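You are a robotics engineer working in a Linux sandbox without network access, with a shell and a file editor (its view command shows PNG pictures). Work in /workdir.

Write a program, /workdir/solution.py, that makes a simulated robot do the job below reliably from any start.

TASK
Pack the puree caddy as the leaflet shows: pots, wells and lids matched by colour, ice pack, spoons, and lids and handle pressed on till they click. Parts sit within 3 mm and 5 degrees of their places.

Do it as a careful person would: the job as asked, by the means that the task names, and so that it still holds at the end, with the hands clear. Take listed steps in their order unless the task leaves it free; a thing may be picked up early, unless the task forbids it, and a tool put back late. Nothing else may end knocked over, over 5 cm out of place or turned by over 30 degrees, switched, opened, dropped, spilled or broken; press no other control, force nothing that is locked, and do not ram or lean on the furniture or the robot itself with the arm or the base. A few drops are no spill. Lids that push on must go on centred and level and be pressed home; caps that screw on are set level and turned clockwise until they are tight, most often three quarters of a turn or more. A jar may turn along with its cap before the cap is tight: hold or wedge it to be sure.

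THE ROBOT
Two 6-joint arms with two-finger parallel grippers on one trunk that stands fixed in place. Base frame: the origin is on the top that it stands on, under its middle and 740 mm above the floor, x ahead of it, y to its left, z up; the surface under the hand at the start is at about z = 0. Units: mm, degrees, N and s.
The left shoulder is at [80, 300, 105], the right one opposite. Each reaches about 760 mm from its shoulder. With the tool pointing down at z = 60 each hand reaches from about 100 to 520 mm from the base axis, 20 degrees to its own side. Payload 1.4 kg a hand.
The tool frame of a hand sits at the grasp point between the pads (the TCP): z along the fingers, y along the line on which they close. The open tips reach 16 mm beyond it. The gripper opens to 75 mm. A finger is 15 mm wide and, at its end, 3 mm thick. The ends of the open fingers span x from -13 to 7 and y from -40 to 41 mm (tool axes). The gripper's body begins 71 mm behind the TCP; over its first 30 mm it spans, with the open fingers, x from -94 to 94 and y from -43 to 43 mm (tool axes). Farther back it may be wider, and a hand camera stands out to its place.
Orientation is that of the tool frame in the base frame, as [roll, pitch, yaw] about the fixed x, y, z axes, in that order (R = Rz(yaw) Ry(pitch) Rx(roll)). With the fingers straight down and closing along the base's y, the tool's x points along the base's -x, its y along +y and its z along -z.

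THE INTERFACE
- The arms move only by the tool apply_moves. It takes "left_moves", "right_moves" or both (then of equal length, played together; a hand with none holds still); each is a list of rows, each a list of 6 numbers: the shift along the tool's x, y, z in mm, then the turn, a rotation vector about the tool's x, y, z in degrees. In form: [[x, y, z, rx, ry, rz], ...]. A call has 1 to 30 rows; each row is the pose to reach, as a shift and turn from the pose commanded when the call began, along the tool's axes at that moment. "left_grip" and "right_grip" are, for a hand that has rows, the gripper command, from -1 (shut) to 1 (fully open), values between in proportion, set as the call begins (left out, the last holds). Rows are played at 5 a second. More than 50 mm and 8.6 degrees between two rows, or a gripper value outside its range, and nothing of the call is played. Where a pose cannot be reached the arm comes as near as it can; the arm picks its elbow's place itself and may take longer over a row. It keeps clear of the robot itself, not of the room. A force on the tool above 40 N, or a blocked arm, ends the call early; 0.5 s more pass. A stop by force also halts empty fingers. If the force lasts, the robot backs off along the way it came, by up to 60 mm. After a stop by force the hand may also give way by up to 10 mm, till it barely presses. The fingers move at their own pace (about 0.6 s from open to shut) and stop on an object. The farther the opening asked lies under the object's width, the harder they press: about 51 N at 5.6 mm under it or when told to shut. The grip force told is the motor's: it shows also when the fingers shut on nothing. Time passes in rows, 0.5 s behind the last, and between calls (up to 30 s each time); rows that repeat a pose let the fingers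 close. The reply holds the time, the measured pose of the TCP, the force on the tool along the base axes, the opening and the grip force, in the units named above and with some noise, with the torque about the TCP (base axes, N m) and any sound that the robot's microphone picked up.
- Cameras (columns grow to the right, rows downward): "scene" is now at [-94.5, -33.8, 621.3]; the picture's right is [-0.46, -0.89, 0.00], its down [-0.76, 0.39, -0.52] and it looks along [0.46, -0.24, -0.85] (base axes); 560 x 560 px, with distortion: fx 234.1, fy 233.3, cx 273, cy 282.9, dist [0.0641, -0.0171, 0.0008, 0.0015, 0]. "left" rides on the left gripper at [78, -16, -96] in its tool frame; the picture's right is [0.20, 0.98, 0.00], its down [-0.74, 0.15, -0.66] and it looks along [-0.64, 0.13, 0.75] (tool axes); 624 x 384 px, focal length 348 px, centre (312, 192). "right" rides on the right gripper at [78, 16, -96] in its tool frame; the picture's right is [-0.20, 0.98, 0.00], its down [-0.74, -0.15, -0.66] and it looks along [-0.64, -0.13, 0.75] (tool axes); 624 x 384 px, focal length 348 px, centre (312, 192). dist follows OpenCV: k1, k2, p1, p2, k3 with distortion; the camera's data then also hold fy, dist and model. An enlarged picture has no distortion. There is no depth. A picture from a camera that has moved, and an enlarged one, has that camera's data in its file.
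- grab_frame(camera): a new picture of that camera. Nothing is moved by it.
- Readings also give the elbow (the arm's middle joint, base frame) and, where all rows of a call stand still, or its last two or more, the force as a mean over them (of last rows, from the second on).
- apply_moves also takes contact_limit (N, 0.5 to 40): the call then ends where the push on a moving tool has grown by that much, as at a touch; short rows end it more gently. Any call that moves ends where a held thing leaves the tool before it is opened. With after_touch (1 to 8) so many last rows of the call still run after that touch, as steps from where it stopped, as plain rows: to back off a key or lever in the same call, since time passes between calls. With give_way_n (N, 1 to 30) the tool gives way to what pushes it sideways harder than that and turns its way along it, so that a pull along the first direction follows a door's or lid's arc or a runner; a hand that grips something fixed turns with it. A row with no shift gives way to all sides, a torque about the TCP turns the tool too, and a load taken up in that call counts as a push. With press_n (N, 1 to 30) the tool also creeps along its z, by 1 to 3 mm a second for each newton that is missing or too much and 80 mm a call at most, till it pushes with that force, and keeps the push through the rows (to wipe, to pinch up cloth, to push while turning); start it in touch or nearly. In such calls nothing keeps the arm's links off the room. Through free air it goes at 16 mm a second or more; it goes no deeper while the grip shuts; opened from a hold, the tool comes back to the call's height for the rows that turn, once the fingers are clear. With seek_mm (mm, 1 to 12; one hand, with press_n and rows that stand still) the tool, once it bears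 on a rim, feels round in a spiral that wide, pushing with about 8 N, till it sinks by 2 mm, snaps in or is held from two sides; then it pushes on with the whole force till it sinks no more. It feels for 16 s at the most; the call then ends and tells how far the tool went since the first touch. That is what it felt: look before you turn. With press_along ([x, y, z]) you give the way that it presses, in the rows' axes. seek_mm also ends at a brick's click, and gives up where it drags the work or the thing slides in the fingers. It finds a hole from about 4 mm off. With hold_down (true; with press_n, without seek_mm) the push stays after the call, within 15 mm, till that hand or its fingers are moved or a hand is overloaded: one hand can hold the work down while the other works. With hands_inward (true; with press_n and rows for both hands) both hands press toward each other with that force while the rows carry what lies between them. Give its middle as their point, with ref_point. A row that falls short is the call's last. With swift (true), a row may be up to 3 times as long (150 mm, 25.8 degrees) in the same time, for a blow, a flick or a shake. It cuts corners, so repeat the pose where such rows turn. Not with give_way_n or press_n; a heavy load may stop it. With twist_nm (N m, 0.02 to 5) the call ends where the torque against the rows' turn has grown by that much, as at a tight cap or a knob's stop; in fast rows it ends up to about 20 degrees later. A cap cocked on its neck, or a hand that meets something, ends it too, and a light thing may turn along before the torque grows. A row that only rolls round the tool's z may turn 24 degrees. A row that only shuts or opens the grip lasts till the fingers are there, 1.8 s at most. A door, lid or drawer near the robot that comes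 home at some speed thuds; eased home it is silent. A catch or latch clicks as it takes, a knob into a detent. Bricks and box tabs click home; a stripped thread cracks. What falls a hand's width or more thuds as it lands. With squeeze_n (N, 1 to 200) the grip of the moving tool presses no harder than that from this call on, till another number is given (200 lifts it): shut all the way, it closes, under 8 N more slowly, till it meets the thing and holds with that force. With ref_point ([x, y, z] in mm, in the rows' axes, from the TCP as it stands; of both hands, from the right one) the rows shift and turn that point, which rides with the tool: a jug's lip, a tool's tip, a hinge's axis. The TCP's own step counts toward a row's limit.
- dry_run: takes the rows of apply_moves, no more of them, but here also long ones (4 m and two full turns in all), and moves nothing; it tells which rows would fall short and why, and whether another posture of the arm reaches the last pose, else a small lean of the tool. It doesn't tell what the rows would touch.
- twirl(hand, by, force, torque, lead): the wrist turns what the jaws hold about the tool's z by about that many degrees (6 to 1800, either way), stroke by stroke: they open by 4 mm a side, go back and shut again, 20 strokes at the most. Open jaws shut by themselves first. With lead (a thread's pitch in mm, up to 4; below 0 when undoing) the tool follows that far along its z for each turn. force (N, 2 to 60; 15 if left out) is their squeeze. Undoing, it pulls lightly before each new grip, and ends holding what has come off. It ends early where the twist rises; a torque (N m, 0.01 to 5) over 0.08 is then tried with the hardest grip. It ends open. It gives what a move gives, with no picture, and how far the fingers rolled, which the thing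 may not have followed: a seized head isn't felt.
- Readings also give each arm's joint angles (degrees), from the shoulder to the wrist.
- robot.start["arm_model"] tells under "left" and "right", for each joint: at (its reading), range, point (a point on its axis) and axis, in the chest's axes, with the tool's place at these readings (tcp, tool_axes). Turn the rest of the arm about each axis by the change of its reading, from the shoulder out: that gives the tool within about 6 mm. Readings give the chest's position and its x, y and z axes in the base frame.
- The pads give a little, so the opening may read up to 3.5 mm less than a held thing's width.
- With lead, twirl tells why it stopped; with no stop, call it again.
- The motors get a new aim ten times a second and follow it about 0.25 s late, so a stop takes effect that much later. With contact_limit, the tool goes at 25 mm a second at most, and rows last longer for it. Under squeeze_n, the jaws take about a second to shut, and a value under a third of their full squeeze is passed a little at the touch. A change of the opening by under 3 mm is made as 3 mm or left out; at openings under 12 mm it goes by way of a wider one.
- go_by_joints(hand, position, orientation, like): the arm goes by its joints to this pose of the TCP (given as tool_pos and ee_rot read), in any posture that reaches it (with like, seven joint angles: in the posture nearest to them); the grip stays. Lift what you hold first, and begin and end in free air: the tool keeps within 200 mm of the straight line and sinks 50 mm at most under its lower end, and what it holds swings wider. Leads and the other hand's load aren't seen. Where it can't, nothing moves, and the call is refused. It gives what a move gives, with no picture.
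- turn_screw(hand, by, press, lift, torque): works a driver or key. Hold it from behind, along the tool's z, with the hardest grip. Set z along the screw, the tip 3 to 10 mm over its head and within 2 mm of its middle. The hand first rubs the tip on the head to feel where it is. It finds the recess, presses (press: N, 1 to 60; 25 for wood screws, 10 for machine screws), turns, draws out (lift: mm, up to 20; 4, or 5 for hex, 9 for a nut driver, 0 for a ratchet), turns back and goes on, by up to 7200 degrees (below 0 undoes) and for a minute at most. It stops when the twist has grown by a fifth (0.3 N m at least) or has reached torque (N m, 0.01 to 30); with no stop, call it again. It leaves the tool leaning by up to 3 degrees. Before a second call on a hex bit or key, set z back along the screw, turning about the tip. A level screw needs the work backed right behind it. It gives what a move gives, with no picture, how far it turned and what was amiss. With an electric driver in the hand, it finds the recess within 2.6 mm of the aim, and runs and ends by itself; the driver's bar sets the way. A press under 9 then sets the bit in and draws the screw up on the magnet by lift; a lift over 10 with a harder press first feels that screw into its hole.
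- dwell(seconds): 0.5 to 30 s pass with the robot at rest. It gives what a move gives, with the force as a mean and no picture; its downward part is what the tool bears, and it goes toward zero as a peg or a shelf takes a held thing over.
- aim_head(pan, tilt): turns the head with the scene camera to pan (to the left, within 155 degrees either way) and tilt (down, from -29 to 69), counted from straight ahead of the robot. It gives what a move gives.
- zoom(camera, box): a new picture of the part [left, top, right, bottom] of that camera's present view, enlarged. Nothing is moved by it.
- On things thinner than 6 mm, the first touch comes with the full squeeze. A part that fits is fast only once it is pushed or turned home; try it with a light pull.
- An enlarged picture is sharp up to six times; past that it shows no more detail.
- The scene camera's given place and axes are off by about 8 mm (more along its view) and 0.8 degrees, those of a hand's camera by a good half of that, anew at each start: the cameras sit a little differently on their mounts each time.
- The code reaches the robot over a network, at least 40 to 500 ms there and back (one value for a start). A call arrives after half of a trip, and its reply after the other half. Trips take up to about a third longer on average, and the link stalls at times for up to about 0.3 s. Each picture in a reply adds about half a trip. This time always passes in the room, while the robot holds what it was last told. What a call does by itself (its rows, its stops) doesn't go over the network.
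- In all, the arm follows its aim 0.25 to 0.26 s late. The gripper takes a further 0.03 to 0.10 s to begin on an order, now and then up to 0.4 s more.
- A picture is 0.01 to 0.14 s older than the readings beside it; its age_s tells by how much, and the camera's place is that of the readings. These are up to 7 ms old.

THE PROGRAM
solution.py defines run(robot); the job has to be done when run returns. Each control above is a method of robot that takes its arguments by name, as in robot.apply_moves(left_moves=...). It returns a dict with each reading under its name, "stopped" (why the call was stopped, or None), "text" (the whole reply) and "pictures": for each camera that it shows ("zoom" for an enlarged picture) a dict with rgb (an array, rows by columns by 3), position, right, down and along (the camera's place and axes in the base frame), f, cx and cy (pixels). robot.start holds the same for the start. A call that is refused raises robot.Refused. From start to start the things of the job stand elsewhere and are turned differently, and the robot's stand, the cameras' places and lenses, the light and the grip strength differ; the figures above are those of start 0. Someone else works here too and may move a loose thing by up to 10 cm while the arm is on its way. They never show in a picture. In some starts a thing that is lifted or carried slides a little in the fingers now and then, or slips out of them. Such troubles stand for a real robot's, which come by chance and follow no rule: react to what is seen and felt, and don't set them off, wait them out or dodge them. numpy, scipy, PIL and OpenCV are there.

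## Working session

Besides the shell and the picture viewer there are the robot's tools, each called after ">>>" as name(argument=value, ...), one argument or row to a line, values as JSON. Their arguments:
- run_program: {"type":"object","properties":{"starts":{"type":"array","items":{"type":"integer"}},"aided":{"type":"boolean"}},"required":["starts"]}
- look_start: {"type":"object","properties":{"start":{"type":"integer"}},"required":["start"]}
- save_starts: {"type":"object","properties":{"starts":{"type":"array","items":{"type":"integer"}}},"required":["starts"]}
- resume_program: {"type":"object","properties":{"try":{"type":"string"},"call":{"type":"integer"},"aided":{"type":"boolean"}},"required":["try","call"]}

Start 0 reads:
time_s: 0.0
left_tool_pos: [399.6, 296.6, 130.4]
left_ee_rot: [-179.6, 0.4, -179.5]
left_wrist_force: [-1.5, -0.7, -0.2]
left_torque: [-0.01, -0.01, -0.01]
left_width: 75.0
left_grasp_force: 0.0
left_joint angles: [0.3, 24.9, 0.0, 72.9, 81.8, 89.6, 0.8]
left_elbow: [191.1, 298.9, 344.9]
right_tool_pos: [157.4, -537.0, 130.8]
right_ee_rot: [179.9, -0.6, 179.5]
right_wrist_force: [-0.2, 0.2, -0.9]
right_torque: [0.01, -0.05, 0.0]
right_width: 75.0
right_grasp_force: 0.1
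right_joint angles: [-59.0, 1.3, 0.0, 102.1, 77.0, 90.4, -58.5]
right_elbow: [73.1, -322.0, 369.0]
chest position: [0.0, 0.0, 105.0]
chest axes: [[1.0, 0.0, 0.0], [0.0, 1.0, 0.0], [0.0, 0.0, 1.0]]
head pan, tilt: [-27.3, 58.6]
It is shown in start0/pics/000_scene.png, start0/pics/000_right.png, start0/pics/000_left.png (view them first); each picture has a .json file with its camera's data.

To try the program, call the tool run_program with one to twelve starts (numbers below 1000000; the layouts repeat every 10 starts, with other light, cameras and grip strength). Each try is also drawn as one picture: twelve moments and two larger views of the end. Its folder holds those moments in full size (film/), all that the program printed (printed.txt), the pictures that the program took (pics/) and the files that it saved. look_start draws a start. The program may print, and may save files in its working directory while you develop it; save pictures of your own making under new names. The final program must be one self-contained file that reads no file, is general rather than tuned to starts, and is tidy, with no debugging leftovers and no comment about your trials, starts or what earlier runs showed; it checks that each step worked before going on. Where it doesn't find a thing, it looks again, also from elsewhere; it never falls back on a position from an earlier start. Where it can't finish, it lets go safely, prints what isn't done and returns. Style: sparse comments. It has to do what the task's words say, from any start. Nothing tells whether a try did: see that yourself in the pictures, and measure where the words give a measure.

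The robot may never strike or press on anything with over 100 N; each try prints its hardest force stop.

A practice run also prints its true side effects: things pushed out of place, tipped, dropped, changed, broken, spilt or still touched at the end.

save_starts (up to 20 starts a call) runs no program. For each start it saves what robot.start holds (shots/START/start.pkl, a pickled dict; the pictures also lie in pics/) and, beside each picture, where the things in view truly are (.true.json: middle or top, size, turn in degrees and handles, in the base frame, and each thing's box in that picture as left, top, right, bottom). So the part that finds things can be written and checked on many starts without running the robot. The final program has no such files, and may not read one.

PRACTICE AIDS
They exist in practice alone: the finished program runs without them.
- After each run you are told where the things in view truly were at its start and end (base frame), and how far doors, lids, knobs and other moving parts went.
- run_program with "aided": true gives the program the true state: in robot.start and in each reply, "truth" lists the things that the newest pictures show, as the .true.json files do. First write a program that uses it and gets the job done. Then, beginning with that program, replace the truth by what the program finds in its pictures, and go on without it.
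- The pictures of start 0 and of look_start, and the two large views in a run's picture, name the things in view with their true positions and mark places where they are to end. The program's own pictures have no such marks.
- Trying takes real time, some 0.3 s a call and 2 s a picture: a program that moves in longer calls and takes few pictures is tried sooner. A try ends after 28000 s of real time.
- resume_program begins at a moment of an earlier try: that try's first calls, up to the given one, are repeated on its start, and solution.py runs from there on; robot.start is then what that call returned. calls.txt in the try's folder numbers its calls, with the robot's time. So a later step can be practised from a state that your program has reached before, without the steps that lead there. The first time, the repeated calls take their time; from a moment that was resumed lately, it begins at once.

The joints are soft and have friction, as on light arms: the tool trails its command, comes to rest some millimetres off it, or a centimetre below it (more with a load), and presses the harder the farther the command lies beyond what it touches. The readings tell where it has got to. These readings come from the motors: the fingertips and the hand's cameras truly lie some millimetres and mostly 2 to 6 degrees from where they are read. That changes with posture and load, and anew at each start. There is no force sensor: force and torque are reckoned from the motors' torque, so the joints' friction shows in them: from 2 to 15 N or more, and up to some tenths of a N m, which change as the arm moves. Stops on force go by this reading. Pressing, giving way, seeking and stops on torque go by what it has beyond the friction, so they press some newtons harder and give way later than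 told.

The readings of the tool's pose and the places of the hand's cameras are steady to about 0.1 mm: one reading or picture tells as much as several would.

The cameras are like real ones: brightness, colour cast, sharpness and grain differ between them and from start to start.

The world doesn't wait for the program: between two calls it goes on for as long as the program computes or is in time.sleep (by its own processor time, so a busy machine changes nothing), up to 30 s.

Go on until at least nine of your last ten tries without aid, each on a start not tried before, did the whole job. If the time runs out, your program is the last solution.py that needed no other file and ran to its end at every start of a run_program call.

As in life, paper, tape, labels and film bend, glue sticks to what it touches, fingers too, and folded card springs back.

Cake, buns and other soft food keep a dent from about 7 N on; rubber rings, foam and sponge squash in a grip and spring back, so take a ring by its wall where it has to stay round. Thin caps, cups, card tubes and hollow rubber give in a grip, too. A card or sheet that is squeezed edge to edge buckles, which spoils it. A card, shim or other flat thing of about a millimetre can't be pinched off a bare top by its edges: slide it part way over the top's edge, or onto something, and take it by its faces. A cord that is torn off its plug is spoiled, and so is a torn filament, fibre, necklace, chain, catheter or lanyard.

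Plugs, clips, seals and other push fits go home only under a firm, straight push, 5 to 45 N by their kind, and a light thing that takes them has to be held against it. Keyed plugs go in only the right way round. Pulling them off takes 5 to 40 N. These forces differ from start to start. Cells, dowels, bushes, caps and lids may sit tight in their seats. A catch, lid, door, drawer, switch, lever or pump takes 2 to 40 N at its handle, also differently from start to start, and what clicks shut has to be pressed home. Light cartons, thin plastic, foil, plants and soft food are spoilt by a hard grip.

```bash
cd /workdir; ls -laR . | head -50; for f in start0/pics/*.json; do echo $f; cat $f; echo; done; nproc; free -g; python3 -V; pip list 2>/dev/null
```

```text
.:
total 16
drwxr-xr-x  4 agent agent 4096 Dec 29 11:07 .
drwxr-xr-x 22 root  root  4096 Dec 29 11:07 ..
drwxr-xr-x  2 agent agent 4096 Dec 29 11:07 pics
drwxr-xr-x  3 agent agent 4096 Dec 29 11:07 start0

./pics:
total 8
drwxr-xr-x 2 agent agent 4096 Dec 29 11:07 .
drwxr-xr-x 4 agent agent 4096 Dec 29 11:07 ..

./start0:
total 12
drwxr-xr-x 3 agent agent 4096 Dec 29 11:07 .
drwxr-xr-x 4 agent agent 4096 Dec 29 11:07 ..
drwxr-xr-x 2 agent agent 4096 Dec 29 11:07 pics

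./start0/pics:
total 1068
drwxr-xr-x 2 agent agent   4096 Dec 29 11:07 .
drwxr-xr-x 3 agent agent   4096 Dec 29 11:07 ..
-rw-r--r-- 1 agent agent    195 Jan  1  1970 000_left.json
-rw-r--r-- 1 agent agent 257275 Jan  1  1970 000_left.png
-rw-r--r-- 1 agent agent    196 Jan  1  1970 000_right.json
-rw-r--r-- 1 agent agent 356976 Jan  1  1970 000_right.png
-rw-r--r-- 1 agent agent    274 Jan  1  1970 000_scene.json
-rw-r--r-- 1 agent agent 451358 Jan  1  1970 000_scene.png
start0/pics/000_left.json
{"position": [320.0, 280.6, 225.3], "right": [-0.2116, 0.9773, -0.007], "down": [0.7322, 0.1632, 0.6612], "along": [0.6474, 0.1348, -0.7502], "f": 347.9, "cx": 312.0, "cy": 192.0, "age_s": 0.019}
start0/pics/000_right.json
{"position": [81.3, -520.6, 228.2], "right": [0.2117, 0.9773, 0.0015], "down": [0.7432, -0.1619, 0.6492], "along": [0.6347, -0.1364, -0.7606], "f": 347.9, "cx": 312.0, "cy": 192.0, "age_s": 0.031}
start0/pics/000_scene.json
{"position": [-94.5, -33.8, 621.3], "right": [-0.4589, -0.8885, 0.0], "down": [-0.7582, 0.3916, -0.5214], "along": [0.4633, -0.2392, -0.8533], "f": 234.1, "cx": 273.0, "cy": 282.9, "fy": 233.3, "dist": [0.0641, -0.0171, 0.0008, 0.0015, 0], "model": "radial", "age_s": 0.034}
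2
               total        used        free      shared  buff/cache   available
Mem:               3           0           3           0           0           3
Swap:              0           0           0
Python 3.13.15
```

View /workdir/start0/pics/000_scene.png

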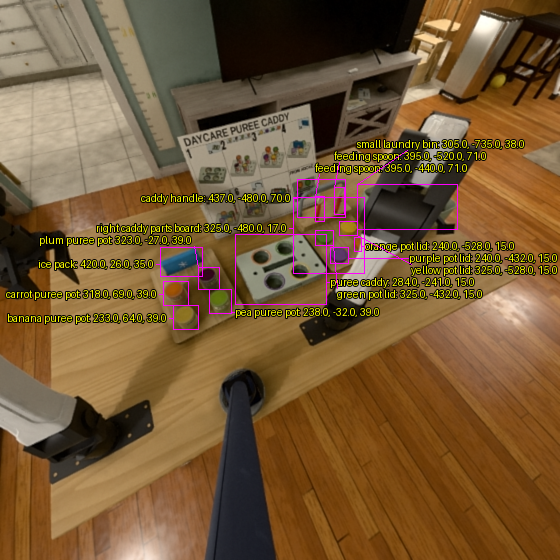

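View /workdir/start0/pics/000_right.png

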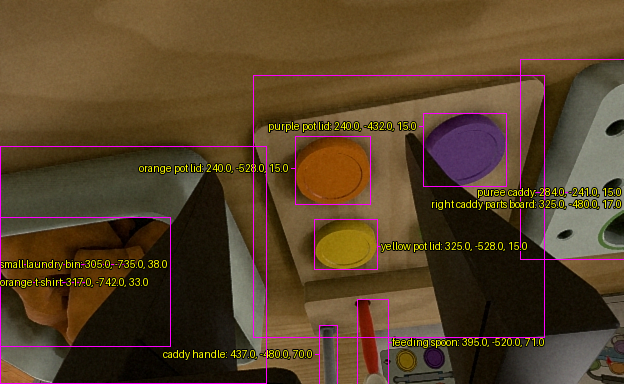

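View /workdir/start0/pics/000_left.png

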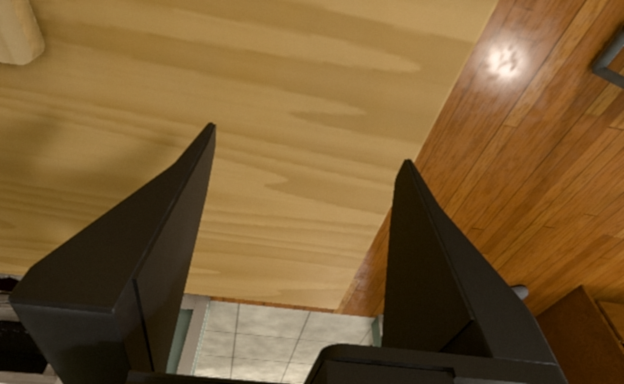

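>>> save_starts(
  starts=[0,1,2,3,4,5,6,7,8,9,10,11,12,13,14,15,16,17,18,19],
)

```text
shots/0: start.pkl, pics/000_scene.true.json, pics/000_right.true.json, pics/000_left.true.json
shots/1: start.pkl, pics/000_scene.true.json, pics/000_right.true.json, pics/000_left.true.json
shots/2: start.pkl, pics/000_scene.true.json, pics/000_right.true.json, pics/000_left.true.json
shots/3: start.pkl, pics/000_scene.true.json, pics/000_right.true.json, pics/000_left.true.json
shots/4: start.pkl, pics/000_scene.true.json, pics/000_right.true.json, pics/000_left.true.json
shots/5: start.pkl, pics/000_scene.true.json, pics/000_right.true.json, pics/000_left.true.json
shots/6: start.pkl, pics/000_scene.true.json, pics/000_right.true.json, pics/000_left.true.json
shots/7: start.pkl, pics/000_scene.true.json, pics/000_right.true.json, pics/000_left.true.json
shots/8: start.pkl, pics/000_scene.true.json, pics/000_right.true.json, pics/000_left.true.json
shots/9: start.pkl, pics/000_scene.true.json, pics/000_right.true.json, pics/000_left.true.json
shots/10: start.pkl, pics/000_scene.true.json, pics/000_right.true.json, pics/000_left.true.json
shots/11: start.pkl, pics/000_scene.true.json, pics/000_right.true.json, pics/000_left.true.json
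shots/12: start.pkl, pics/000_scene.true.json, pics/000_right.true.json, pics/000_left.true.json
shots/13: start.pkl, pics/000_scene.true.json, pics/000_right.true.json, pics/000_left.true.json
shots/14: start.pkl, pics/000_scene.true.json, pics/000_right.true.json, pics/000_left.true.json
shots/15: start.pkl, pics/000_scene.true.json, pics/000_right.true.json, pics/000_left.true.json
shots/16: start.pkl, pics/000_scene.true.json, pics/000_right.true.json, pics/000_left.true.json
shots/17: start.pkl, pics/000_scene.true.json, pics/000_right.true.json, pics/000_left.true.json
shots/18: start.pkl, pics/000_scene.true.json, pics/000_right.true.json, pics/000_left.true.json
start 19: the simulator could not run this start; take another
```

>>> look_start(
  start=1,
)

```text
time_s: 0.0
left_tool_pos: [398.9, 296.7, 130.4]
left_ee_rot: [-179.5, 0.4, -179.6]
left_wrist_force: [-0.4, -0.8, 0.4]
left_torque: [0.03, 0.0, 0.03]
left_width: 75.0
left_grasp_force: 0.1
left_joint angles: [0.2, 24.7, 0.0, 73.1, 81.8, 89.5, 0.6]
left_elbow: [191.1, 298.9, 345.2]
right_tool_pos: [157.0, -536.9, 130.9]
right_ee_rot: [179.8, -0.7, 179.5]
right_wrist_force: [0.4, 0.0, -0.2]
right_torque: [0.02, 0.01, 0.0]
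right_width: 75.0
right_grasp_force: 0.0
right_joint angles: [-59.0, 1.3, 0.0, 102.1, 77.1, 90.4, -58.5]
right_elbow: [72.9, -321.9, 369.2]
chest position: [-0.2, -0.0, 105.0]
chest axes: [[1.0, 0.0, 0.0], [0.0, 1.0, 0.0], [0.0, 0.0, 1.0]]
head pan, tilt: [-25.0, 58.7]
pictures: runs/002_start1/pics/000_scene.png, runs/002_start1/pics/000_right.png, runs/002_start1/pics/000_left.png
```

```bash
cd /workdir; ls shots/0 shots/0/pics; cat shots/0/pics/000_scene.true.json; echo; cat shots/0/pics/000_right.true.json; echo; python3 -c "
import pickle
d=pickle.load(open('shots/0/start.pkl','rb'))
for k,v in d.items():
    if k=='pictures':
        for c,p in v.items(): print(c,{a:(b if a!='rgb' else b.shape) for a,b in p.items()})
    else: print(k,':',v)
"; python3 -c "
import numpy,scipy,cv2,PIL
print(numpy.__version__,scipy.__version__,cv2.__version__,PIL.__version__)
try:
    import matplotlib; print('mpl')
except Exception as e: print(e)
"
```

```text
shots/0:
pics
start.pkl

shots/0/pics:
000_left.json
000_left.png
000_left.true.json
000_right.json
000_right.png
000_right.true.json
000_scene.json
000_scene.png
000_scene.true.json
{"time_s": 0.0, "things": [{"name": "puree caddy", "centre": [284.0, -241.0, 15.0], "size": [236.0, 170.0, 30.0], "yaw": -91.0, "tilt": 0, "foot_top_z": [0.0, 30.0], "box": [235, 234, 326, 304]}, {"name": "carrot puree pot", "centre": [318.0, 69.0, 39.0], "size": [50.0, 50.0, 50.0], "yaw": -112.0, "tilt": 0, "foot_top_z": [14.0, 64.0], "box": [163, 281, 188, 305]}, {"name": "pea puree pot", "centre": [238.0, -32.0, 39.0], "size": [50.0, 50.0, 50.0], "yaw": -92.0, "tilt": 0, "foot_top_z": [14.0, 64.0], "box": [209, 289, 231, 313]}, {"name": "plum puree pot", "centre": [323.0, -27.0, 39.0], "size": [50.0, 50.0, 50.0], "yaw": -72.0, "tilt": 0, "foot_top_z":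 [14.0, 64.0], "box": [198, 267, 219, 289]}, {"name": "banana puree pot", "centre": [233.0, 64.0, 39.0], "size": [50.0, 50.0, 50.0], "yaw": -52.0, "tilt": 0, "foot_top_z": [14.0, 64.0], "box": [173, 305, 198, 329]}, {"name": "ice pack", "centre": [420.0, 26.0, 35.0], "size": [110.0, 19.0, 62.0], "yaw": -87.0, "tilt": 0, "foot_top_z": [4.0, 66.0], "box": [160, 247, 202, 276]}, {"name": "feeding spoon", "centre": [395.0, -440.0, 71.0], "size": [22.0, 13.0, 119.0], "yaw": -90.0, "tilt": 0, "foot_top_z": [11.0, 130.0], "box": [315, 196, 324, 221]}, {"name": "feeding spoon", "centre": [395.0, -520.0, 71.0], "size": [22.0, 13.0, 119.0], "yaw": -90.0, "tilt": 0, "foot_top_z": [11.0, 130.0], "box": [334, 187, 344, 214]}, {"name": "orange pot lid", "centre": [240.0, -528.0, 15.0], "size": [56.0, 56.0, 12.0], "yaw": -90.0, "tilt": 0, "foot_top_z": [9.0, 21.0], "box": [354, 237, 361, 251]}, {"name": "green pot lid", "centre": [325.0, -432.0, 15.0], "size": [56.0, 56.0, 12.0], "yaw": -90.0, "tilt": 0, "foot_top_z": [9.0, 21.0], "box": [315, 230, 333, 245]}, {"name": "purple pot lid", "centre": [240.0, -432.0, 15.0], "size": [56.0, 56.0, 12.0], "yaw": -90.0, "tilt": 0, "foot_top_z": [9.0, 21.0], "box": [330, 247, 348, 263]}, {"name": "yellow pot lid", "centre": [325.0, -528.0, 15.0], "size": [56.0, 56.0, 12.0], "yaw": -90.0, "tilt": 0, "foot_top_z": [9.0, 21.0], "box": [339, 221, 357, 235]}, {"name": "caddy handle", "centre": [437.0, -480.0, 70.0], "size": [183.0, 19.0, 114.0], "yaw": -90.0, "tilt": 0, "foot_top_z": [13.0, 127.0], "box": [297, 179, 345, 217]}, {"name": "right caddy parts board", "centre": [325.0, -480.0, 17.0], "size": [200.0, 260.0, 33.0], "yaw": -90.0, "tilt": 0, "foot_top_z": [0.0, 33.0], "box": [293, 197, 364, 273]}, {"name": "small laundry bin", "centre": [305.0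, -735.0, 38.0], "size": [230.0, 210.0, 75.0], "yaw": -90.0, "tilt": 0, "foot_top_z": [0.0, 75.0], "box": [357, 184, 457, 229]}, {"name": "orange t-shirt", "centre": [317.0, -742.0, 33.0], "corners": [[362.0, -815.0, 13.0], [401.0, -708.0, 21.0], [259.0, -660.0, 7.0], [211.0, -795.0, 9.0]], "top_z": 97.0, "own_corners": [[262.0, -773.0, 6.0], [273.0, -707.0, 6.0], [298.0, -658.0, 8.0], [345.0, -766.0, 5.0]], "lies_open": 0.21, "neck": [317.0, -680.0, 31.0]}]}
{"time_s": 0.0, "things": [{"name": "puree caddy", "centre": [284.0, -241.0, 15.0], "size": [236.0, 170.0, 30.0], "yaw": -91.0, "tilt": 0, "foot_top_z": [0.0, 30.0], "box": [520, 59, 624, 259]}, {"name": "carrot puree pot", "centre": [318.0, 69.0, 39.0], "size": [50.0, 50.0, 50.0], "yaw": -112.0, "tilt": 0, "foot_top_z": [14.0, 64.0]}, {"name": "pea puree pot", "centre": [238.0, -32.0, 39.0], "size": [50.0, 50.0, 50.0], "yaw": -92.0, "tilt": 0, "foot_top_z": [14.0, 64.0]}, {"name": "plum puree pot", "centre": [323.0, -27.0, 39.0], "size": [50.0, 50.0, 50.0], "yaw": -72.0, "tilt": 0, "foot_top_z": [14.0, 64.0]}, {"name": "banana puree pot", "centre": [233.0, 64.0, 39.0], "size": [50.0, 50.0, 50.0], "yaw": -52.0, "tilt": 0, "foot_top_z": [14.0, 64.0]}, {"name": "ice pack", "centre": [420.0, 26.0, 35.0], "size": [110.0, 19.0, 62.0], "yaw": -87.0, "tilt": 0, "foot_top_z": [4.0, 66.0]}, {"name": "feeding spoon", "centre": [395.0, -440.0, 71.0], "size": [22.0, 13.0, 119.0], "yaw": -90.0, "tilt": 0, "foot_top_z": [11.0, 130.0]}, {"name": "feeding spoon", "centre": [395.0, -520.0, 71.0], "size": [22.0, 13.0, 119.0], "yaw": -90.0, "tilt": 0, "foot_top_z": [11.0, 130.0], "box": [357, 299, 388, 384]}, {"name": "orange pot lid", "centre": [240.0, -528.0, 15.0], "size": [56.0, 56.0, 12.0], "yaw": -90.0, "tilt": 0, "foot_top_z":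 [9.0, 21.0], "box": [295, 136, 370, 204]}, {"name": "green pot lid", "centre": [325.0, -432.0, 15.0], "size": [56.0, 56.0, 12.0], "yaw": -90.0, "tilt": 0, "foot_top_z": [9.0, 21.0]}, {"name": "purple pot lid", "centre": [240.0, -432.0, 15.0], "size": [56.0, 56.0, 12.0], "yaw": -90.0, "tilt": 0, "foot_top_z": [9.0, 21.0], "box": [423, 113, 506, 186]}, {"name": "yellow pot lid", "centre": [325.0, -528.0, 15.0], "size": [56.0, 56.0, 12.0], "yaw": -90.0, "tilt": 0, "foot_top_z": [9.0, 21.0], "box": [314, 219, 377, 269]}, {"name": "caddy handle", "centre": [437.0, -480.0, 70.0], "size": [183.0, 19.0, 114.0], "yaw": -90.0, "tilt": 0, "foot_top_z": [13.0, 127.0], "box": [319, 325, 337, 384]}, {"name": "right caddy parts board", "centre": [325.0, -480.0, 17.0], "size": [200.0, 260.0, 33.0], "yaw": -90.0, "tilt": 0, "foot_top_z": [0.0, 33.0], "box": [253, 75, 544, 337]}, {"name": "small laundry bin", "centre": [305.0, -735.0, 38.0], "size": [230.0, 210.0, 75.0], "yaw": -90.0, "tilt": 0, "foot_top_z": [0.0, 75.0], "box": [0, 146, 266, 383]}, {"name": "orange t-shirt", "centre": [317.0, -742.0, 33.0], "corners": [[362.0, -815.0, 13.0], [401.0, -708.0, 21.0], [259.0, -660.0, 7.0], [211.0, -795.0, 9.0]], "top_z": 97.0, "own_corners": [[262.0, -773.0, 6.0], [273.0, -707.0, 6.0], [298.0, -658.0, 8.0], [345.0, -766.0, 5.0]], "lies_open": 0.21, "neck": [317.0, -680.0, 31.0], "box": [0, 217, 170, 346]}]}
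stopped : None
text : time_s: 0.0
left_tool_pos: [399.6, 296.6, 130.4]
left_ee_rot: [-179.6, 0.4, -179.5]
left_wrist_force: [-1.5, -0.7, -0.2]
left_torque: [-0.01, -0.01, -0.01]
left_width: 75.0
left_grasp_force: 0.0
left_joint angles: [0.3, 24.9, 0.0, 72.9, 81.8, 89.6, 0.8]
left_elbow: [191.1, 298.9, 344.9]
right_tool_pos: [157.4, -537.0, 130.8]
right_ee_rot: [179.9, -0.6, 179.5]
right_wrist_force: [-0.2, 0.2, -0.9]
right_torque: [0.01, -0.05, 0.0]
right_width: 75.0
right_grasp_force: 0.1
right_joint angles: [-59.0, 1.3, 0.0, 102.1, 77.0, 90.4, -58.5]
right_elbow: [73.1, -322.0, 369.0]
chest position: [0.0, 0.0, 105.0]
chest axes: [[1.0, 0.0, 0.0], [0.0, 1.0, 0.0], [0.0, 0.0, 1.0]]
head pan, tilt: [-27.3, 58.6]
time_s : 0.0
left_tool_pos : [399.6, 296.6, 130.4]
left_ee_rot : [-179.6, 0.4, -179.5]
left_wrist_force : [-1.5, -0.7, -0.2]
left_torque : [-0.01, -0.01, -0.01]
left_width : 75.0
left_grasp_force : 0.0
left_joint angles : [0.3, 24.9, 0.0, 72.9, 81.8, 89.6, 0.8]
left_elbow : [191.1, 298.9, 344.9]
right_tool_pos : [157.4, -537.0, 130.8]
right_ee_rot : [179.9, -0.6, 179.5]
right_wrist_force : [-0.2, 0.2, -0.9]
right_torque : [0.01, -0.05, 0.0]
right_width : 75.0
right_grasp_force : 0.1
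right_joint angles : [-59.0, 1.3, 0.0, 102.1, 77.0, 90.4, -58.5]
right_elbow : [73.1, -322.0, 369.0]
chest position : [0.0, 0.0, 105.0]
chest axes : [[1.0, 0.0, 0.0], [0.0, 1.0, 0.0], [0.0, 0.0, 1.0]]
head pan, tilt : [-27.3, 58.6]
scene {'position': array([-94.5, -33.8, 621.3]), 'right': array([-0.4589, -0.8885,  0.    ]), 'down': array([-0.7582,  0.3916, -0.5214]), 'along': array([ 0.4633, -0.2392, -0.8533]), 'f': 234.1, 'cx': 273.0, 'cy': 282.9, 'fy': 233.3, 'dist': array([ 0.0641, -0.0171,  0.0008,  0.0015,  0.    ]), 'model': 'radial', 'age_s': 0.034, 'rgb': (560, 560, 3)}
right {'position': array([  81.3, -520.6,  228.2]), 'right': array([0.2117, 0.9773, 0.0015]), 'down': array([ 0.7432, -0.1619,  0.6492]), 'along': array([ 0.6347, -0.1364, -0.7606]), 'f': 347.9, 'cx': 312.0, 'cy': 192.0, 'age_s': 0.031, 'rgb': (384, 624, 3)}
left {'position': array([320. , 280.6, 225.3]), 'right': array([-0.2116,  0.9773, -0.007 ]), 'down': array([0.7322, 0.1632, 0.6612]), 'along': array([ 0.6474,  0.1348, -0.7502]), 'f': 347.9, 'cx': 312.0, 'cy': 192.0, 'age_s': 0.019, 'rgb': (384, 624, 3)}
arm_model : {'left': {'at': [0.26, 24.85, 0.0, 72.93, 81.83, 89.61, 0.79], 'range': [[-148.0, 173.0], [-88.0, 118.0], [0.0, 0.0], [2.0, 175.0], [-88.0, 88.0], [2.0, 178.0], [-118.0, 118.0]], 'point': [[60.0, 300.0, -40.9], [80.0, 299.9, 0.0], [80.0, 299.9, 0.0], [191.0, 299.4, 239.6], [441.8, 298.3, 265.9], [481.8, 298.1, 192.1], [442.6, 298.0, 156.6]], 'axis': [[0.0, 0.0, -1.0], [0.0045, 1.0, 0.0], [0.0, 0.0, 0.0], [0.0045, 1.0, 0.0], [0.0045, 1.0, 0.0], [1.0, -0.0045, 0.0068], [-0.0068, 0.0068, 1.0]], 'slides': [False, False, False, False, False, False, False], 'tcp': [399.5, 296.7, 25.3], 'tool_axes': [[-0.9999, -0.0093, -0.0067], [-0.0093, 0.9999, -0.0069], [0.0068, -0.0068, -1.0]]}, 'right':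 {'at': [-59.0, 1.3, 0.0, 102.08, 77.04, 90.42, -58.51], 'range': [[-148.0, 173.0], [-88.0, 118.0], [0.0, 0.0], [2.0, 175.0], [-88.0, 88.0], [2.0, 178.0], [-118.0, 118.0]], 'point': [[60.0, -300.0, -40.9], [70.3, -317.1, 0.0], [70.3, -317.1, 0.0], [73.4, -322.3, 264.0], [203.3, -538.5, 265.7], [223.4, -571.9, 191.4], [202.7, -537.9, 156.4]], 'axis': [[0.0, 0.0, 1.0], [0.8571, 0.5151, 0.0], [0.0, 0.0, 0.0], [0.8571, 0.5151, 0.0], [0.8571, 0.5151, 0.0], [-0.5151, 0.8571, 0.0073], [-0.01, 0.0025, -0.9999]], 'slides': [False, False, False, False, False, False, False], 'tcp': [157.4, -537.2, 25.8], 'tool_axes': [[-0.9999, 0.0085, 0.0101], [0.0085, 1.0, 0.0024], [-0.01, 0.0025, -0.9999]]}}
2.3.5 1.16.1 4.12.0 12.3.0
No module named 'matplotlib'
```

View /workdir/runs/002_start1/pics/000_scene.png

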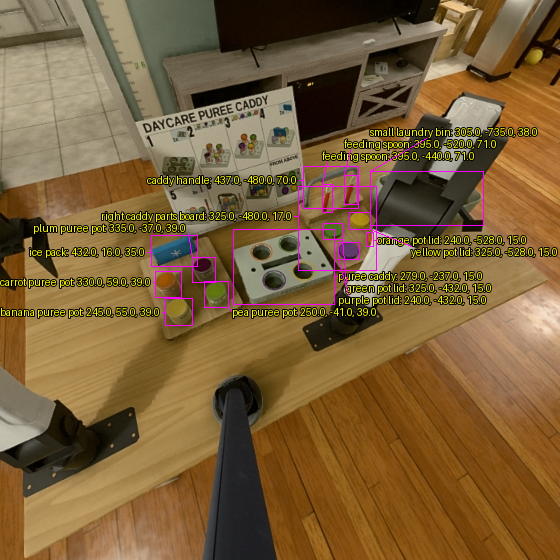

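```bash
cd /workdir; python3 -c "
import json
for s in range(19):
    d=json.load(open(f'shots/{s}/pics/000_scene.true.json'))
    print(s, json.load(open(f'shots/{s}/pics/000_scene.json')))
    if s<11:
      for t in d['things']:
        print('    ',t['name'],t['centre'],t.get('size'),t.get('yaw'))
"
cat > solution.py <<'E'
import numpy as np
from PIL import Image
def run(robot):
    for i,b in enumerate([[170,95,330,255],[175,100,255,180],[245,100,325,180],[190,160,270,240],[245,150,325,230],[225,215,335,325],[150,235,260,345],[280,170,390,280]]):
        r=robot.zoom(camera='scene',box=b)
        p=r['pictures']['zoom']
        print({k:(v if k!='rgb' else v.shape) for k,v in p.items()})
    print(r['text'])
E
```

```text
0 {'position': [-94.5, -33.8, 621.3], 'right': [-0.4589, -0.8885, 0.0], 'down': [-0.7582, 0.3916, -0.5214], 'along': [0.4633, -0.2392, -0.8533], 'f': 234.1, 'cx': 273.0, 'cy': 282.9, 'fy': 233.3, 'dist': [0.0641, -0.0171, 0.0008, 0.0015, 0], 'model': 'radial', 'age_s': 0.034}
     puree caddy [284.0, -241.0, 15.0] [236.0, 170.0, 30.0] -91.0
     carrot puree pot [318.0, 69.0, 39.0] [50.0, 50.0, 50.0] -112.0
     pea puree pot [238.0, -32.0, 39.0] [50.0, 50.0, 50.0] -92.0
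     plum puree pot [323.0, -27.0, 39.0] [50.0, 50.0, 50.0] -72.0
     banana puree pot [233.0, 64.0, 39.0] [50.0, 50.0, 50.0] -52.0
     ice pack [420.0, 26.0, 35.0] [110.0, 19.0, 62.0] -87.0
     feeding spoon [395.0, -440.0, 71.0] [22.0, 13.0, 119.0] -90.0
     feeding spoon [395.0, -520.0, 71.0] [22.0, 13.0, 119.0] -90.0
     orange pot lid [240.0, -528.0, 15.0] [56.0, 56.0, 12.0] -90.0
     green pot lid [325.0, -432.0, 15.0] [56.0, 56.0, 12.0] -90.0
     purple pot lid [240.0, -432.0, 15.0] [56.0, 56.0, 12.0] -90.0
     yellow pot lid [325.0, -528.0, 15.0] [56.0, 56.0, 12.0] -90.0
     caddy handle [437.0, -480.0, 70.0] [183.0, 19.0, 114.0] -90.0
     right caddy parts board [325.0, -480.0, 17.0] [200.0, 260.0, 33.0] -90.0
     small laundry bin [305.0, -735.0, 38.0] [230.0, 210.0, 75.0] -90.0
     orange t-shirt [317.0, -742.0, 33.0] None None
1 {'position': [-93.3, -31.1, 621.1], 'right': [-0.4221, -0.9065, 0.0], 'down': [-0.7744, 0.3606, -0.5199], 'along': [0.4713, -0.2195, -0.8542], 'f': 265.9, 'cx': 273.0, 'cy': 282.9, 'fy': 265.1, 'dist': [0.0641, -0.0171, 0.0008, 0.0015, 0], 'model': 'radial', 'age_s': 0.082}
     puree caddy [279.0, -237.0, 15.0] [236.0, 170.0, 30.0] -95.0
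     carrot puree pot [330.0, 59.0, 39.0] [50.0, 50.0, 50.0] -112.0
     pea puree pot [250.0, -41.0, 39.0] [50.0, 50.0, 50.0] -92.0
     plum puree pot [335.0, -37.0, 39.0] [50.0, 50.0, 50.0] -72.0
     banana puree pot [245.0, 55.0, 39.0] [50.0, 50.0, 50.0] -52.0
     ice pack [432.0, 16.0, 35.0] [110.0, 19.0, 62.0] -87.0
     feeding spoon [395.0, -440.0, 71.0] [22.0, 13.0, 119.0] -90.0
     feeding spoon [395.0, -520.0, 71.0] [22.0, 13.0, 119.0] -90.0
     orange pot lid [240.0, -528.0, 15.0] [56.0, 56.0, 12.0] -90.0
     green pot lid [325.0, -432.0, 15.0] [56.0, 56.0, 12.0] -90.0
     purple pot lid [240.0, -432.0, 15.0] [56.0, 56.0, 12.0] -90.0
     yellow pot lid [325.0, -528.0, 15.0] [56.0, 56.0, 12.0] -90.0
     caddy handle [437.0, -480.0, 70.0] [183.0, 19.0, 114.0] -90.0
     right caddy parts board [325.0, -480.0, 17.0] [200.0, 260.0, 33.0] -90.0
     small laundry bin [305.0, -735.0, 38.0] [230.0, 210.0, 75.0] -90.0
     orange t-shirt [317.0, -742.0, 33.0] None None
2 {'position': [-95.3, -27.4, 618.0], 'right': [-0.3903, -0.9207, 0.0], 'down': [-0.8071, 0.3422, -0.4812], 'along': [0.443, -0.1878, -0.8766], 'f': 213.5, 'cx': 273.0, 'cy': 282.9, 'fy': 212.8, 'dist': [0.0641, -0.0171, 0.0008, 0.0015, 0], 'model': 'radial', 'age_s': 0.054}
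     puree caddy [288.0, -231.0, 15.0] [236.0, 170.0, 30.0] -93.0
     carrot puree pot [324.0, 58.0, 39.0] [50.0, 50.0, 50.0] -115.0
     pea puree pot [239.0, -38.0, 39.0] [50.0, 50.0, 50.0] -95.0
     plum puree pot [324.0, -38.0, 39.0] [50.0, 50.0, 50.0] -75.0
     banana puree pot [239.0, 58.0, 39.0] [50.0, 50.0, 50.0] -55.0
     ice pack [424.0, 10.0, 35.0] [110.0, 19.0, 62.0] -90.0
     feeding spoon [399.0, -448.0, 71.0] [22.0, 13.0, 119.0] -95.0
     feeding spoon [392.0, -528.0, 71.0] [22.0, 13.0, 119.0] -95.0
     orange pot lid [237.0, -522.0, 15.0] [56.0, 56.0, 12.0] -95.0
     green pot lid [330.0, -434.0, 15.0] [56.0, 56.0, 12.0] -95.0
     purple pot lid [245.0, -427.0, 15.0] [56.0, 56.0, 12.0] -95.0
     yellow pot lid [321.0, -530.0, 15.0] [56.0, 56.0, 12.0] -95.0
     caddy handle [437.0, -492.0, 70.0] [183.0, 19.0, 114.0] -95.0
     right caddy parts board [326.0, -482.0, 17.0] [200.0, 260.0, 33.0] -95.0
     small laundry bin [305.0, -735.0, 38.0] [230.0, 210.0, 75.0] -90.0
     orange t-shirt [317.0, -742.0, 33.0] None None
3 {'position': [-77.8, -28.6, 637.9], 'right': [-0.329, -0.9443, 0.0], 'down': [-0.6882, 0.2398, -0.6847], 'along': [0.6466, -0.2253, -0.7288], 'f': 223.5, 'cx': 273.0, 'cy': 282.9, 'fy': 222.9, 'dist': [0.0641, -0.0171, 0.0008, 0.0015, 0], 'model': 'radial', 'age_s': 0.046}
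     puree caddy [266.0, -226.0, 15.0] [236.0, 170.0, 30.0] -88.0
     carrot puree pot [330.0, 77.0, 39.0] [50.0, 50.0, 50.0] -110.0
     pea puree pot [253.0, -26.0, 39.0] [50.0, 50.0, 50.0] -90.0
     plum puree pot [338.0, -19.0, 39.0] [50.0, 50.0, 50.0] -70.0
     banana puree pot [245.0, 70.0, 39.0] [50.0, 50.0, 50.0] -50.0
     ice pack [434.0, 37.0, 35.0] [110.0, 19.0, 62.0] -85.0
     feeding spoon [375.0, -442.0, 71.0] [22.0, 13.0, 119.0] -87.0
     feeding spoon [379.0, -522.0, 71.0] [22.0, 13.0, 119.0] -87.0
     orange pot lid [225.0, -539.0, 15.0] [56.0, 56.0, 12.0] -87.0
     green pot lid [304.0, -438.0, 15.0] [56.0, 56.0, 12.0] -87.0
     purple pot lid [220.0, -443.0, 15.0] [56.0, 56.0, 12.0] -87.0
     yellow pot lid [310.0, -534.0, 15.0] [56.0, 56.0, 12.0] -87.0
     caddy handle [419.0, -480.0, 70.0] [183.0, 19.0, 114.0] -87.0
     right caddy parts board [307.0, -486.0, 17.0] [200.0, 260.0, 33.0] -87.0
     small laundry bin [305.0, -735.0, 38.0] [230.0, 210.0, 75.0] -90.0
     orange t-shirt [317.0, -742.0, 33.0] None None
4 {'position': [-83.3, -39.5, 636.8], 'right': [-0.458, -0.8889, 0.0], 'down': [-0.656, 0.338, -0.6748], 'along': [0.5999, -0.3091, -0.738], 'f': 214.2, 'cx': 273.0, 'cy': 282.9, 'fy': 213.6, 'dist': [0.0641, -0.0171, 0.0008, 0.0015, 0], 'model': 'radial', 'age_s': 0.026}
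     puree caddy [262.0, -242.0, 15.0] [236.0, 170.0, 30.0] -89.0
     carrot puree pot [315.0, 65.0, 39.0] [50.0, 50.0, 50.0] -109.0
     pea puree pot [240.0, -39.0, 39.0] [50.0, 50.0, 50.0] -89.0
     plum puree pot [325.0, -31.0, 39.0] [50.0, 50.0, 50.0] -69.0
     banana puree pot [230.0, 56.0, 39.0] [50.0, 50.0, 50.0] -49.0
     ice pack [419.0, 27.0, 35.0] [110.0, 19.0, 62.0] -84.0
     feeding spoon [392.0, -442.0, 71.0] [22.0, 13.0, 119.0] -89.0
     feeding spoon [393.0, -522.0, 71.0] [22.0, 13.0, 119.0] -89.0
     orange pot lid [238.0, -532.0, 15.0] [56.0, 56.0, 12.0] -89.0
     green pot lid [322.0, -435.0, 15.0] [56.0, 56.0, 12.0] -89.0
     purple pot lid [237.0, -436.0, 15.0] [56.0, 56.0, 12.0] -89.0
     yellow pot lid [323.0, -531.0, 15.0] [56.0, 56.0, 12.0] -89.0
     caddy handle [435.0, -481.0, 70.0] [183.0, 19.0, 114.0] -89.0
     right caddy parts board [323.0, -483.0, 17.0] [200.0, 260.0, 33.0] -89.0
     small laundry bin [305.0, -735.0, 38.0] [230.0, 210.0, 75.0] -90.0
     orange t-shirt [317.0, -742.0, 33.0] None None
5 {'position': [-82.4, -36.6, 636.0], 'right': [-0.4267, -0.9044, 0.0], 'down': [-0.6726, 0.3173, -0.6685], 'along': [0.6046, -0.2852, -0.7437], 'f': 269.5, 'cx': 273.0, 'cy': 282.9, 'fy': 268.7, 'dist': [0.0641, -0.0171, 0.0008, 0.0015, 0], 'model': 'radial', 'age_s': 0.075}
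     puree caddy [284.0, -240.0, 15.0] [236.0, 170.0, 30.0] -93.0
     carrot puree pot [329.0, 63.0, 39.0] [50.0, 50.0, 50.0] -112.0
     pea puree pot [249.0, -37.0, 39.0] [50.0, 50.0, 50.0] -92.0
     plum puree pot [333.0, -33.0, 39.0] [50.0, 50.0, 50.0] -72.0
     banana puree pot [244.0, 59.0, 39.0] [50.0, 50.0, 50.0] -52.0
     ice pack [431.0, 20.0, 35.0] [110.0, 19.0, 62.0] -87.0
     feeding spoon [397.0, -448.0, 71.0] [22.0, 13.0, 119.0] -89.0
     feeding spoon [398.0, -528.0, 71.0] [22.0, 13.0, 119.0] -89.0
     orange pot lid [244.0, -539.0, 15.0] [56.0, 56.0, 12.0] -89.0
     green pot lid [327.0, -442.0, 15.0] [56.0, 56.0, 12.0] -89.0
     purple pot lid [242.0, -443.0, 15.0] [56.0, 56.0, 12.0] -89.0
     yellow pot lid [329.0, -537.0, 15.0] [56.0, 56.0, 12.0] -89.0
     caddy handle [440.0, -487.0, 70.0] [183.0, 19.0, 114.0] -89.0
     right caddy parts board [328.0, -490.0, 17.0] [200.0, 260.0, 33.0] -89.0
     small laundry bin [305.0, -735.0, 38.0] [230.0, 210.0, 75.0] -90.0
     orange t-shirt [317.0, -742.0, 33.0] None None
6 {'position': [-94.7, -36.8, 622.6], 'right': [-0.4922, -0.8705, 0.0], 'down': [-0.735, 0.4156, -0.5358], 'along': [0.4664, -0.2637, -0.8443], 'f': 220.9, 'cx': 273.0, 'cy': 282.9, 'fy': 220.2, 'dist': [0.0641, -0.0171, 0.0008, 0.0015, 0], 'model': 'radial', 'age_s': 0.031}
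     puree caddy [293.0, -243.0, 15.0] [236.0, 170.0, 30.0] -90.0
     carrot puree pot [338.0, 72.0, 39.0] [50.0, 50.0, 50.0] -119.0
     pea puree pot [247.0, -18.0, 39.0] [50.0, 50.0, 50.0] -99.0
     plum puree pot [332.0, -24.0, 39.0] [50.0, 50.0, 50.0] -79.0
     banana puree pot [254.0, 78.0, 39.0] [50.0, 50.0, 50.0] -59.0
     ice pack [435.0, 17.0, 35.0] [110.0, 19.0, 62.0] -94.0
     feeding spoon [393.0, -440.0, 71.0] [22.0, 13.0, 119.0] -89.0
     feeding spoon [394.0, -520.0, 71.0] [22.0, 13.0, 119.0] -89.0
     orange pot lid [239.0, -529.0, 15.0] [56.0, 56.0, 12.0] -89.0
     green pot lid [323.0, -432.0, 15.0] [56.0, 56.0, 12.0] -89.0
     purple pot lid [238.0, -433.0, 15.0] [56.0, 56.0, 12.0] -89.0
     yellow pot lid [324.0, -528.0, 15.0] [56.0, 56.0, 12.0] -89.0
     caddy handle [435.0, -479.0, 70.0] [183.0, 19.0, 114.0] -89.0
     right caddy parts board [323.0, -480.0, 17.0] [200.0, 260.0, 33.0] -89.0
     small laundry bin [305.0, -735.0, 38.0] [230.0, 210.0, 75.0] -90.0
     orange t-shirt [317.0, -742.0, 33.0] None None
7 {'position': [-89.1, -40.1, 630.2], 'right': [-0.4915, -0.8709, 0.0], 'down': [-0.6868, 0.3876, -0.6149], 'along': [0.5355, -0.3022, -0.7886], 'f': 222.0, 'cx': 273.0, 'cy': 282.9, 'fy': 221.4, 'dist': [0.0641, -0.0171, 0.0008, 0.0015, 0], 'model': 'radial', 'age_s': 0.015}
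     puree caddy [290.0, -225.0, 15.0] [236.0, 170.0, 30.0] -96.0
     carrot puree pot [330.0, 66.0, 39.0] [50.0, 50.0, 50.0] -116.0
     pea puree pot [244.0, -29.0, 39.0] [50.0, 50.0, 50.0] -96.0
     plum puree pot [329.0, -30.0, 39.0] [50.0, 50.0, 50.0] -76.0
     banana puree pot [245.0, 67.0, 39.0] [50.0, 50.0, 50.0] -56.0
     ice pack [429.0, 16.0, 35.0] [110.0, 19.0, 62.0] -91.0
     feeding spoon [376.0, -431.0, 71.0] [22.0, 13.0, 119.0] -89.0
     feeding spoon [378.0, -511.0, 71.0] [22.0, 13.0, 119.0] -89.0
     orange pot lid [223.0, -522.0, 15.0] [56.0, 56.0, 12.0] -89.0
     green pot lid [306.0, -425.0, 15.0] [56.0, 56.0, 12.0] -89.0
     purple pot lid [221.0, -426.0, 15.0] [56.0, 56.0, 12.0] -89.0
     yellow pot lid [308.0, -521.0, 15.0] [56.0, 56.0, 12.0] -89.0
     caddy handle [419.0, -471.0, 70.0] [183.0, 19.0, 114.0] -89.0
     right caddy parts board [307.0, -473.0, 17.0] [200.0, 260.0, 33.0] -89.0
     small laundry bin [305.0, -735.0, 38.0] [230.0, 210.0, 75.0] -90.0
     orange t-shirt [317.0, -742.0, 33.0] None None
8 {'position': [-93.3, -25.6, 619.0], 'right': [-0.3588, -0.9334, 0.0], 'down': [-0.8112, 0.3118, -0.4948], 'along': [0.4618, -0.1775, -0.869], 'f': 236.4, 'cx': 273.0, 'cy': 282.9, 'fy': 235.7, 'dist': [0.0641, -0.0171, 0.0008, 0.0015, 0], 'model': 'radial', 'age_s': 0.035}
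     puree caddy [288.0, -237.0, 15.0] [236.0, 170.0, 30.0] -95.0
     carrot puree pot [331.0, 65.0, 39.0] [50.0, 50.0, 50.0] -121.0
     pea puree pot [237.0, -22.0, 39.0] [50.0, 50.0, 50.0] -101.0
     plum puree pot [321.0, -31.0, 39.0] [50.0, 50.0, 50.0] -81.0
     banana puree pot [246.0, 73.0, 39.0] [50.0, 50.0, 50.0] -61.0
     ice pack [426.0, 7.0, 35.0] [110.0, 19.0, 62.0] -96.0
     feeding spoon [395.0, -440.0, 71.0] [22.0, 13.0, 119.0] -90.0
     feeding spoon [395.0, -520.0, 71.0] [22.0, 13.0, 119.0] -90.0
     orange pot lid [240.0, -528.0, 15.0] [56.0, 56.0, 12.0] -90.0
     green pot lid [325.0, -432.0, 15.0] [56.0, 56.0, 12.0] -90.0
     purple pot lid [240.0, -432.0, 15.0] [56.0, 56.0, 12.0] -90.0
     yellow pot lid [325.0, -528.0, 15.0] [56.0, 56.0, 12.0] -90.0
     caddy handle [437.0, -480.0, 70.0] [183.0, 19.0, 114.0] -90.0
     right caddy parts board [325.0, -480.0, 17.0] [200.0, 260.0, 33.0] -90.0
     small laundry bin [305.0, -735.0, 38.0] [230.0, 210.0, 75.0] -90.0
     orange t-shirt [317.0, -742.0, 33.0] None None
9 {'position': [-82.7, -31.6, 632.8], 'right': [-0.3776, -0.926, 0.0], 'down': [-0.7115, 0.2902, -0.64], 'along': [0.5926, -0.2417, -0.7684], 'f': 270.0, 'cx': 273.0, 'cy': 282.9, 'fy': 269.1, 'dist': [0.0641, -0.0171, 0.0008, 0.0015, 0], 'model': 'radial', 'age_s': 0.125}
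     puree caddy [281.0, -231.0, 15.0] [236.0, 170.0, 30.0] -87.0
     carrot puree pot [332.0, 70.0, 39.0] [50.0, 50.0, 50.0] -115.0
     pea puree pot [247.0, -26.0, 39.0] [50.0, 50.0, 50.0] -95.0
     plum puree pot [332.0, -26.0, 39.0] [50.0, 50.0, 50.0] -75.0
     banana puree pot [247.0, 70.0, 39.0] [50.0, 50.0, 50.0] -55.0
     ice pack [432.0, 22.0, 35.0] [110.0, 19.0, 62.0] -90.0
     feeding spoon [382.0, -442.0, 71.0] [22.0, 13.0, 119.0] -87.0
     feeding spoon [386.0, -522.0, 71.0] [22.0, 13.0, 119.0] -87.0
     orange pot lid [232.0, -538.0, 15.0] [56.0, 56.0, 12.0] -87.0
     green pot lid [312.0, -438.0, 15.0] [56.0, 56.0, 12.0] -87.0
     purple pot lid [227.0, -442.0, 15.0] [56.0, 56.0, 12.0] -87.0
     yellow pot lid [317.0, -533.0, 15.0] [56.0, 56.0, 12.0] -87.0
     caddy handle [426.0, -479.0, 70.0] [183.0, 19.0, 114.0] -87.0
     right caddy parts board [314.0, -485.0, 17.0] [200.0, 260.0, 33.0] -87.0
     small laundry bin [305.0, -735.0, 38.0] [230.0, 210.0, 75.0] -90.0
     orange t-shirt [317.0, -742.0, 33.0] None None
10 {'position': [-82.4, -27.6, 631.1], 'right': [-0.3352, -0.9421, 0.0], 'down': [-0.7358, 0.2618, -0.6245], 'along': [0.5884, -0.2093, -0.781], 'f': 225.5, 'cx': 273.0, 'cy': 282.9, 'fy': 224.8, 'dist': [0.0641, -0.0171, 0.0008, 0.0015, 0], 'model': 'radial', 'age_s': 0.032}
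     puree caddy [284.0, -241.0, 15.0] [236.0, 170.0, 30.0] -91.0
     carrot puree pot [318.0, 69.0, 39.0] [50.0, 50.0, 50.0] -112.0
     pea puree pot [238.0, -32.0, 39.0] [50.0, 50.0, 50.0] -92.0
     plum puree pot [323.0, -27.0, 39.0] [50.0, 50.0, 50.0] -72.0
     banana puree pot [233.0, 64.0, 39.0] [50.0, 50.0, 50.0] -52.0
     ice pack [420.0, 26.0, 35.0] [110.0, 19.0, 62.0] -87.0
     feeding spoon [395.0, -440.0, 71.0] [22.0, 13.0, 119.0] -90.0
     feeding spoon [395.0, -520.0, 71.0] [22.0, 13.0, 119.0] -90.0
     orange pot lid [240.0, -528.0, 15.0] [56.0, 56.0, 12.0] -90.0
     green pot lid [325.0, -432.0, 15.0] [56.0, 56.0, 12.0] -90.0
     purple pot lid [240.0, -432.0, 15.0] [56.0, 56.0, 12.0] -90.0
     yellow pot lid [325.0, -528.0, 15.0] [56.0, 56.0, 12.0] -90.0
     caddy handle [437.0, -480.0, 70.0] [183.0, 19.0, 114.0] -90.0
     right caddy parts board [325.0, -480.0, 17.0] [200.0, 260.0, 33.0] -90.0
     small laundry bin [305.0, -735.0, 38.0] [230.0, 210.0, 75.0] -90.0
     orange t-shirt [317.0, -742.0, 33.0] None None
11 {'position': [-92.3, -24.9, 619.7], 'right': [-0.345, -0.9386, 0.0], 'down': [-0.8114, 0.2983, -0.5027], 'along': [0.4718, -0.1734, -0.8645], 'f': 239.9, 'cx': 273.0, 'cy': 282.9, 'fy': 239.1, 'dist': [0.0641, -0.0171, 0.0008, 0.0015, 0], 'model': 'radial', 'age_s': 0.039}
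12 {'position': [-92.7, -32.1, 622.2], 'right': [-0.4305, -0.9026, 0.0], 'down': [-0.7645, 0.3646, -0.5316], 'along': [0.4798, -0.2289, -0.847], 'f': 228.4, 'cx': 273.0, 'cy': 282.9, 'fy': 227.7, 'dist': [0.0641, -0.0171, 0.0008, 0.0015, 0], 'model': 'radial', 'age_s': 0.03}
13 {'position': [-86.9, -39.2, 632.0], 'right': [-0.4726, -0.8813, 0.0], 'down': [-0.6824, 0.366, -0.6327], 'along': [0.5576, -0.299, -0.7744], 'f': 221.5, 'cx': 273.0, 'cy': 282.9, 'fy': 220.8, 'dist': [0.0641, -0.0171, 0.0008, 0.0015, 0], 'model': 'radial', 'age_s': 0.109}
14 {'position': [-90.9, -33.9, 624.7], 'right': [-0.4405, -0.8977, 0.0], 'down': [-0.744, 0.3651, -0.5596], 'along': [0.5024, -0.2465, -0.8288], 'f': 234.0, 'cx': 273.0, 'cy': 282.9, 'fy': 233.3, 'dist': [0.0641, -0.0171, 0.0008, 0.0015, 0], 'model': 'radial', 'age_s': 0.052}
15 {'position': [-85.9, -36.4, 631.5], 'right': [-0.4417, -0.8971, 0.0], 'down': [-0.6985, 0.3439, -0.6276], 'along': [0.563, -0.2772, -0.7785], 'f': 251.9, 'cx': 273.0, 'cy': 282.9, 'fy': 251.1, 'dist': [0.0641, -0.0171, 0.0008, 0.0015, 0], 'model': 'radial', 'age_s': 0.038}
16 {'position': [-87.8, -28.9, 625.6], 'right': [-0.3711, -0.9286, 0.0], 'down': [-0.7634, 0.3051, -0.5694], 'along': [0.5287, -0.2113, -0.8221], 'f': 282.2, 'cx': 273.0, 'cy': 282.9, 'fy': 281.4, 'dist': [0.0641, -0.0171, 0.0008, 0.0015, 0], 'model': 'radial', 'age_s': 0.09}
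17 {'position': [-81.8, -38.6, 638.1], 'right': [-0.4424, -0.8968, 0.0], 'down': [-0.6518, 0.3215, -0.6868], 'along': [0.616, -0.3038, -0.7268], 'f': 231.8, 'cx': 273.0, 'cy': 282.9, 'fy': 231.1, 'dist': [0.0641, -0.0171, 0.0008, 0.0015, 0], 'model': 'radial', 'age_s': 0.085}
18 {'position': [-84.7, -34.7, 631.8], 'right': [-0.4192, -0.9079, 0.0], 'down': [-0.704, 0.325, -0.6315], 'along': [0.5734, -0.2647, -0.7754], 'f': 271.3, 'cx': 273.0, 'cy': 282.9, 'fy': 270.5, 'dist': [0.0641, -0.0171, 0.0008, 0.0015, 0], 'model': 'radial', 'age_s': 0.076}
```

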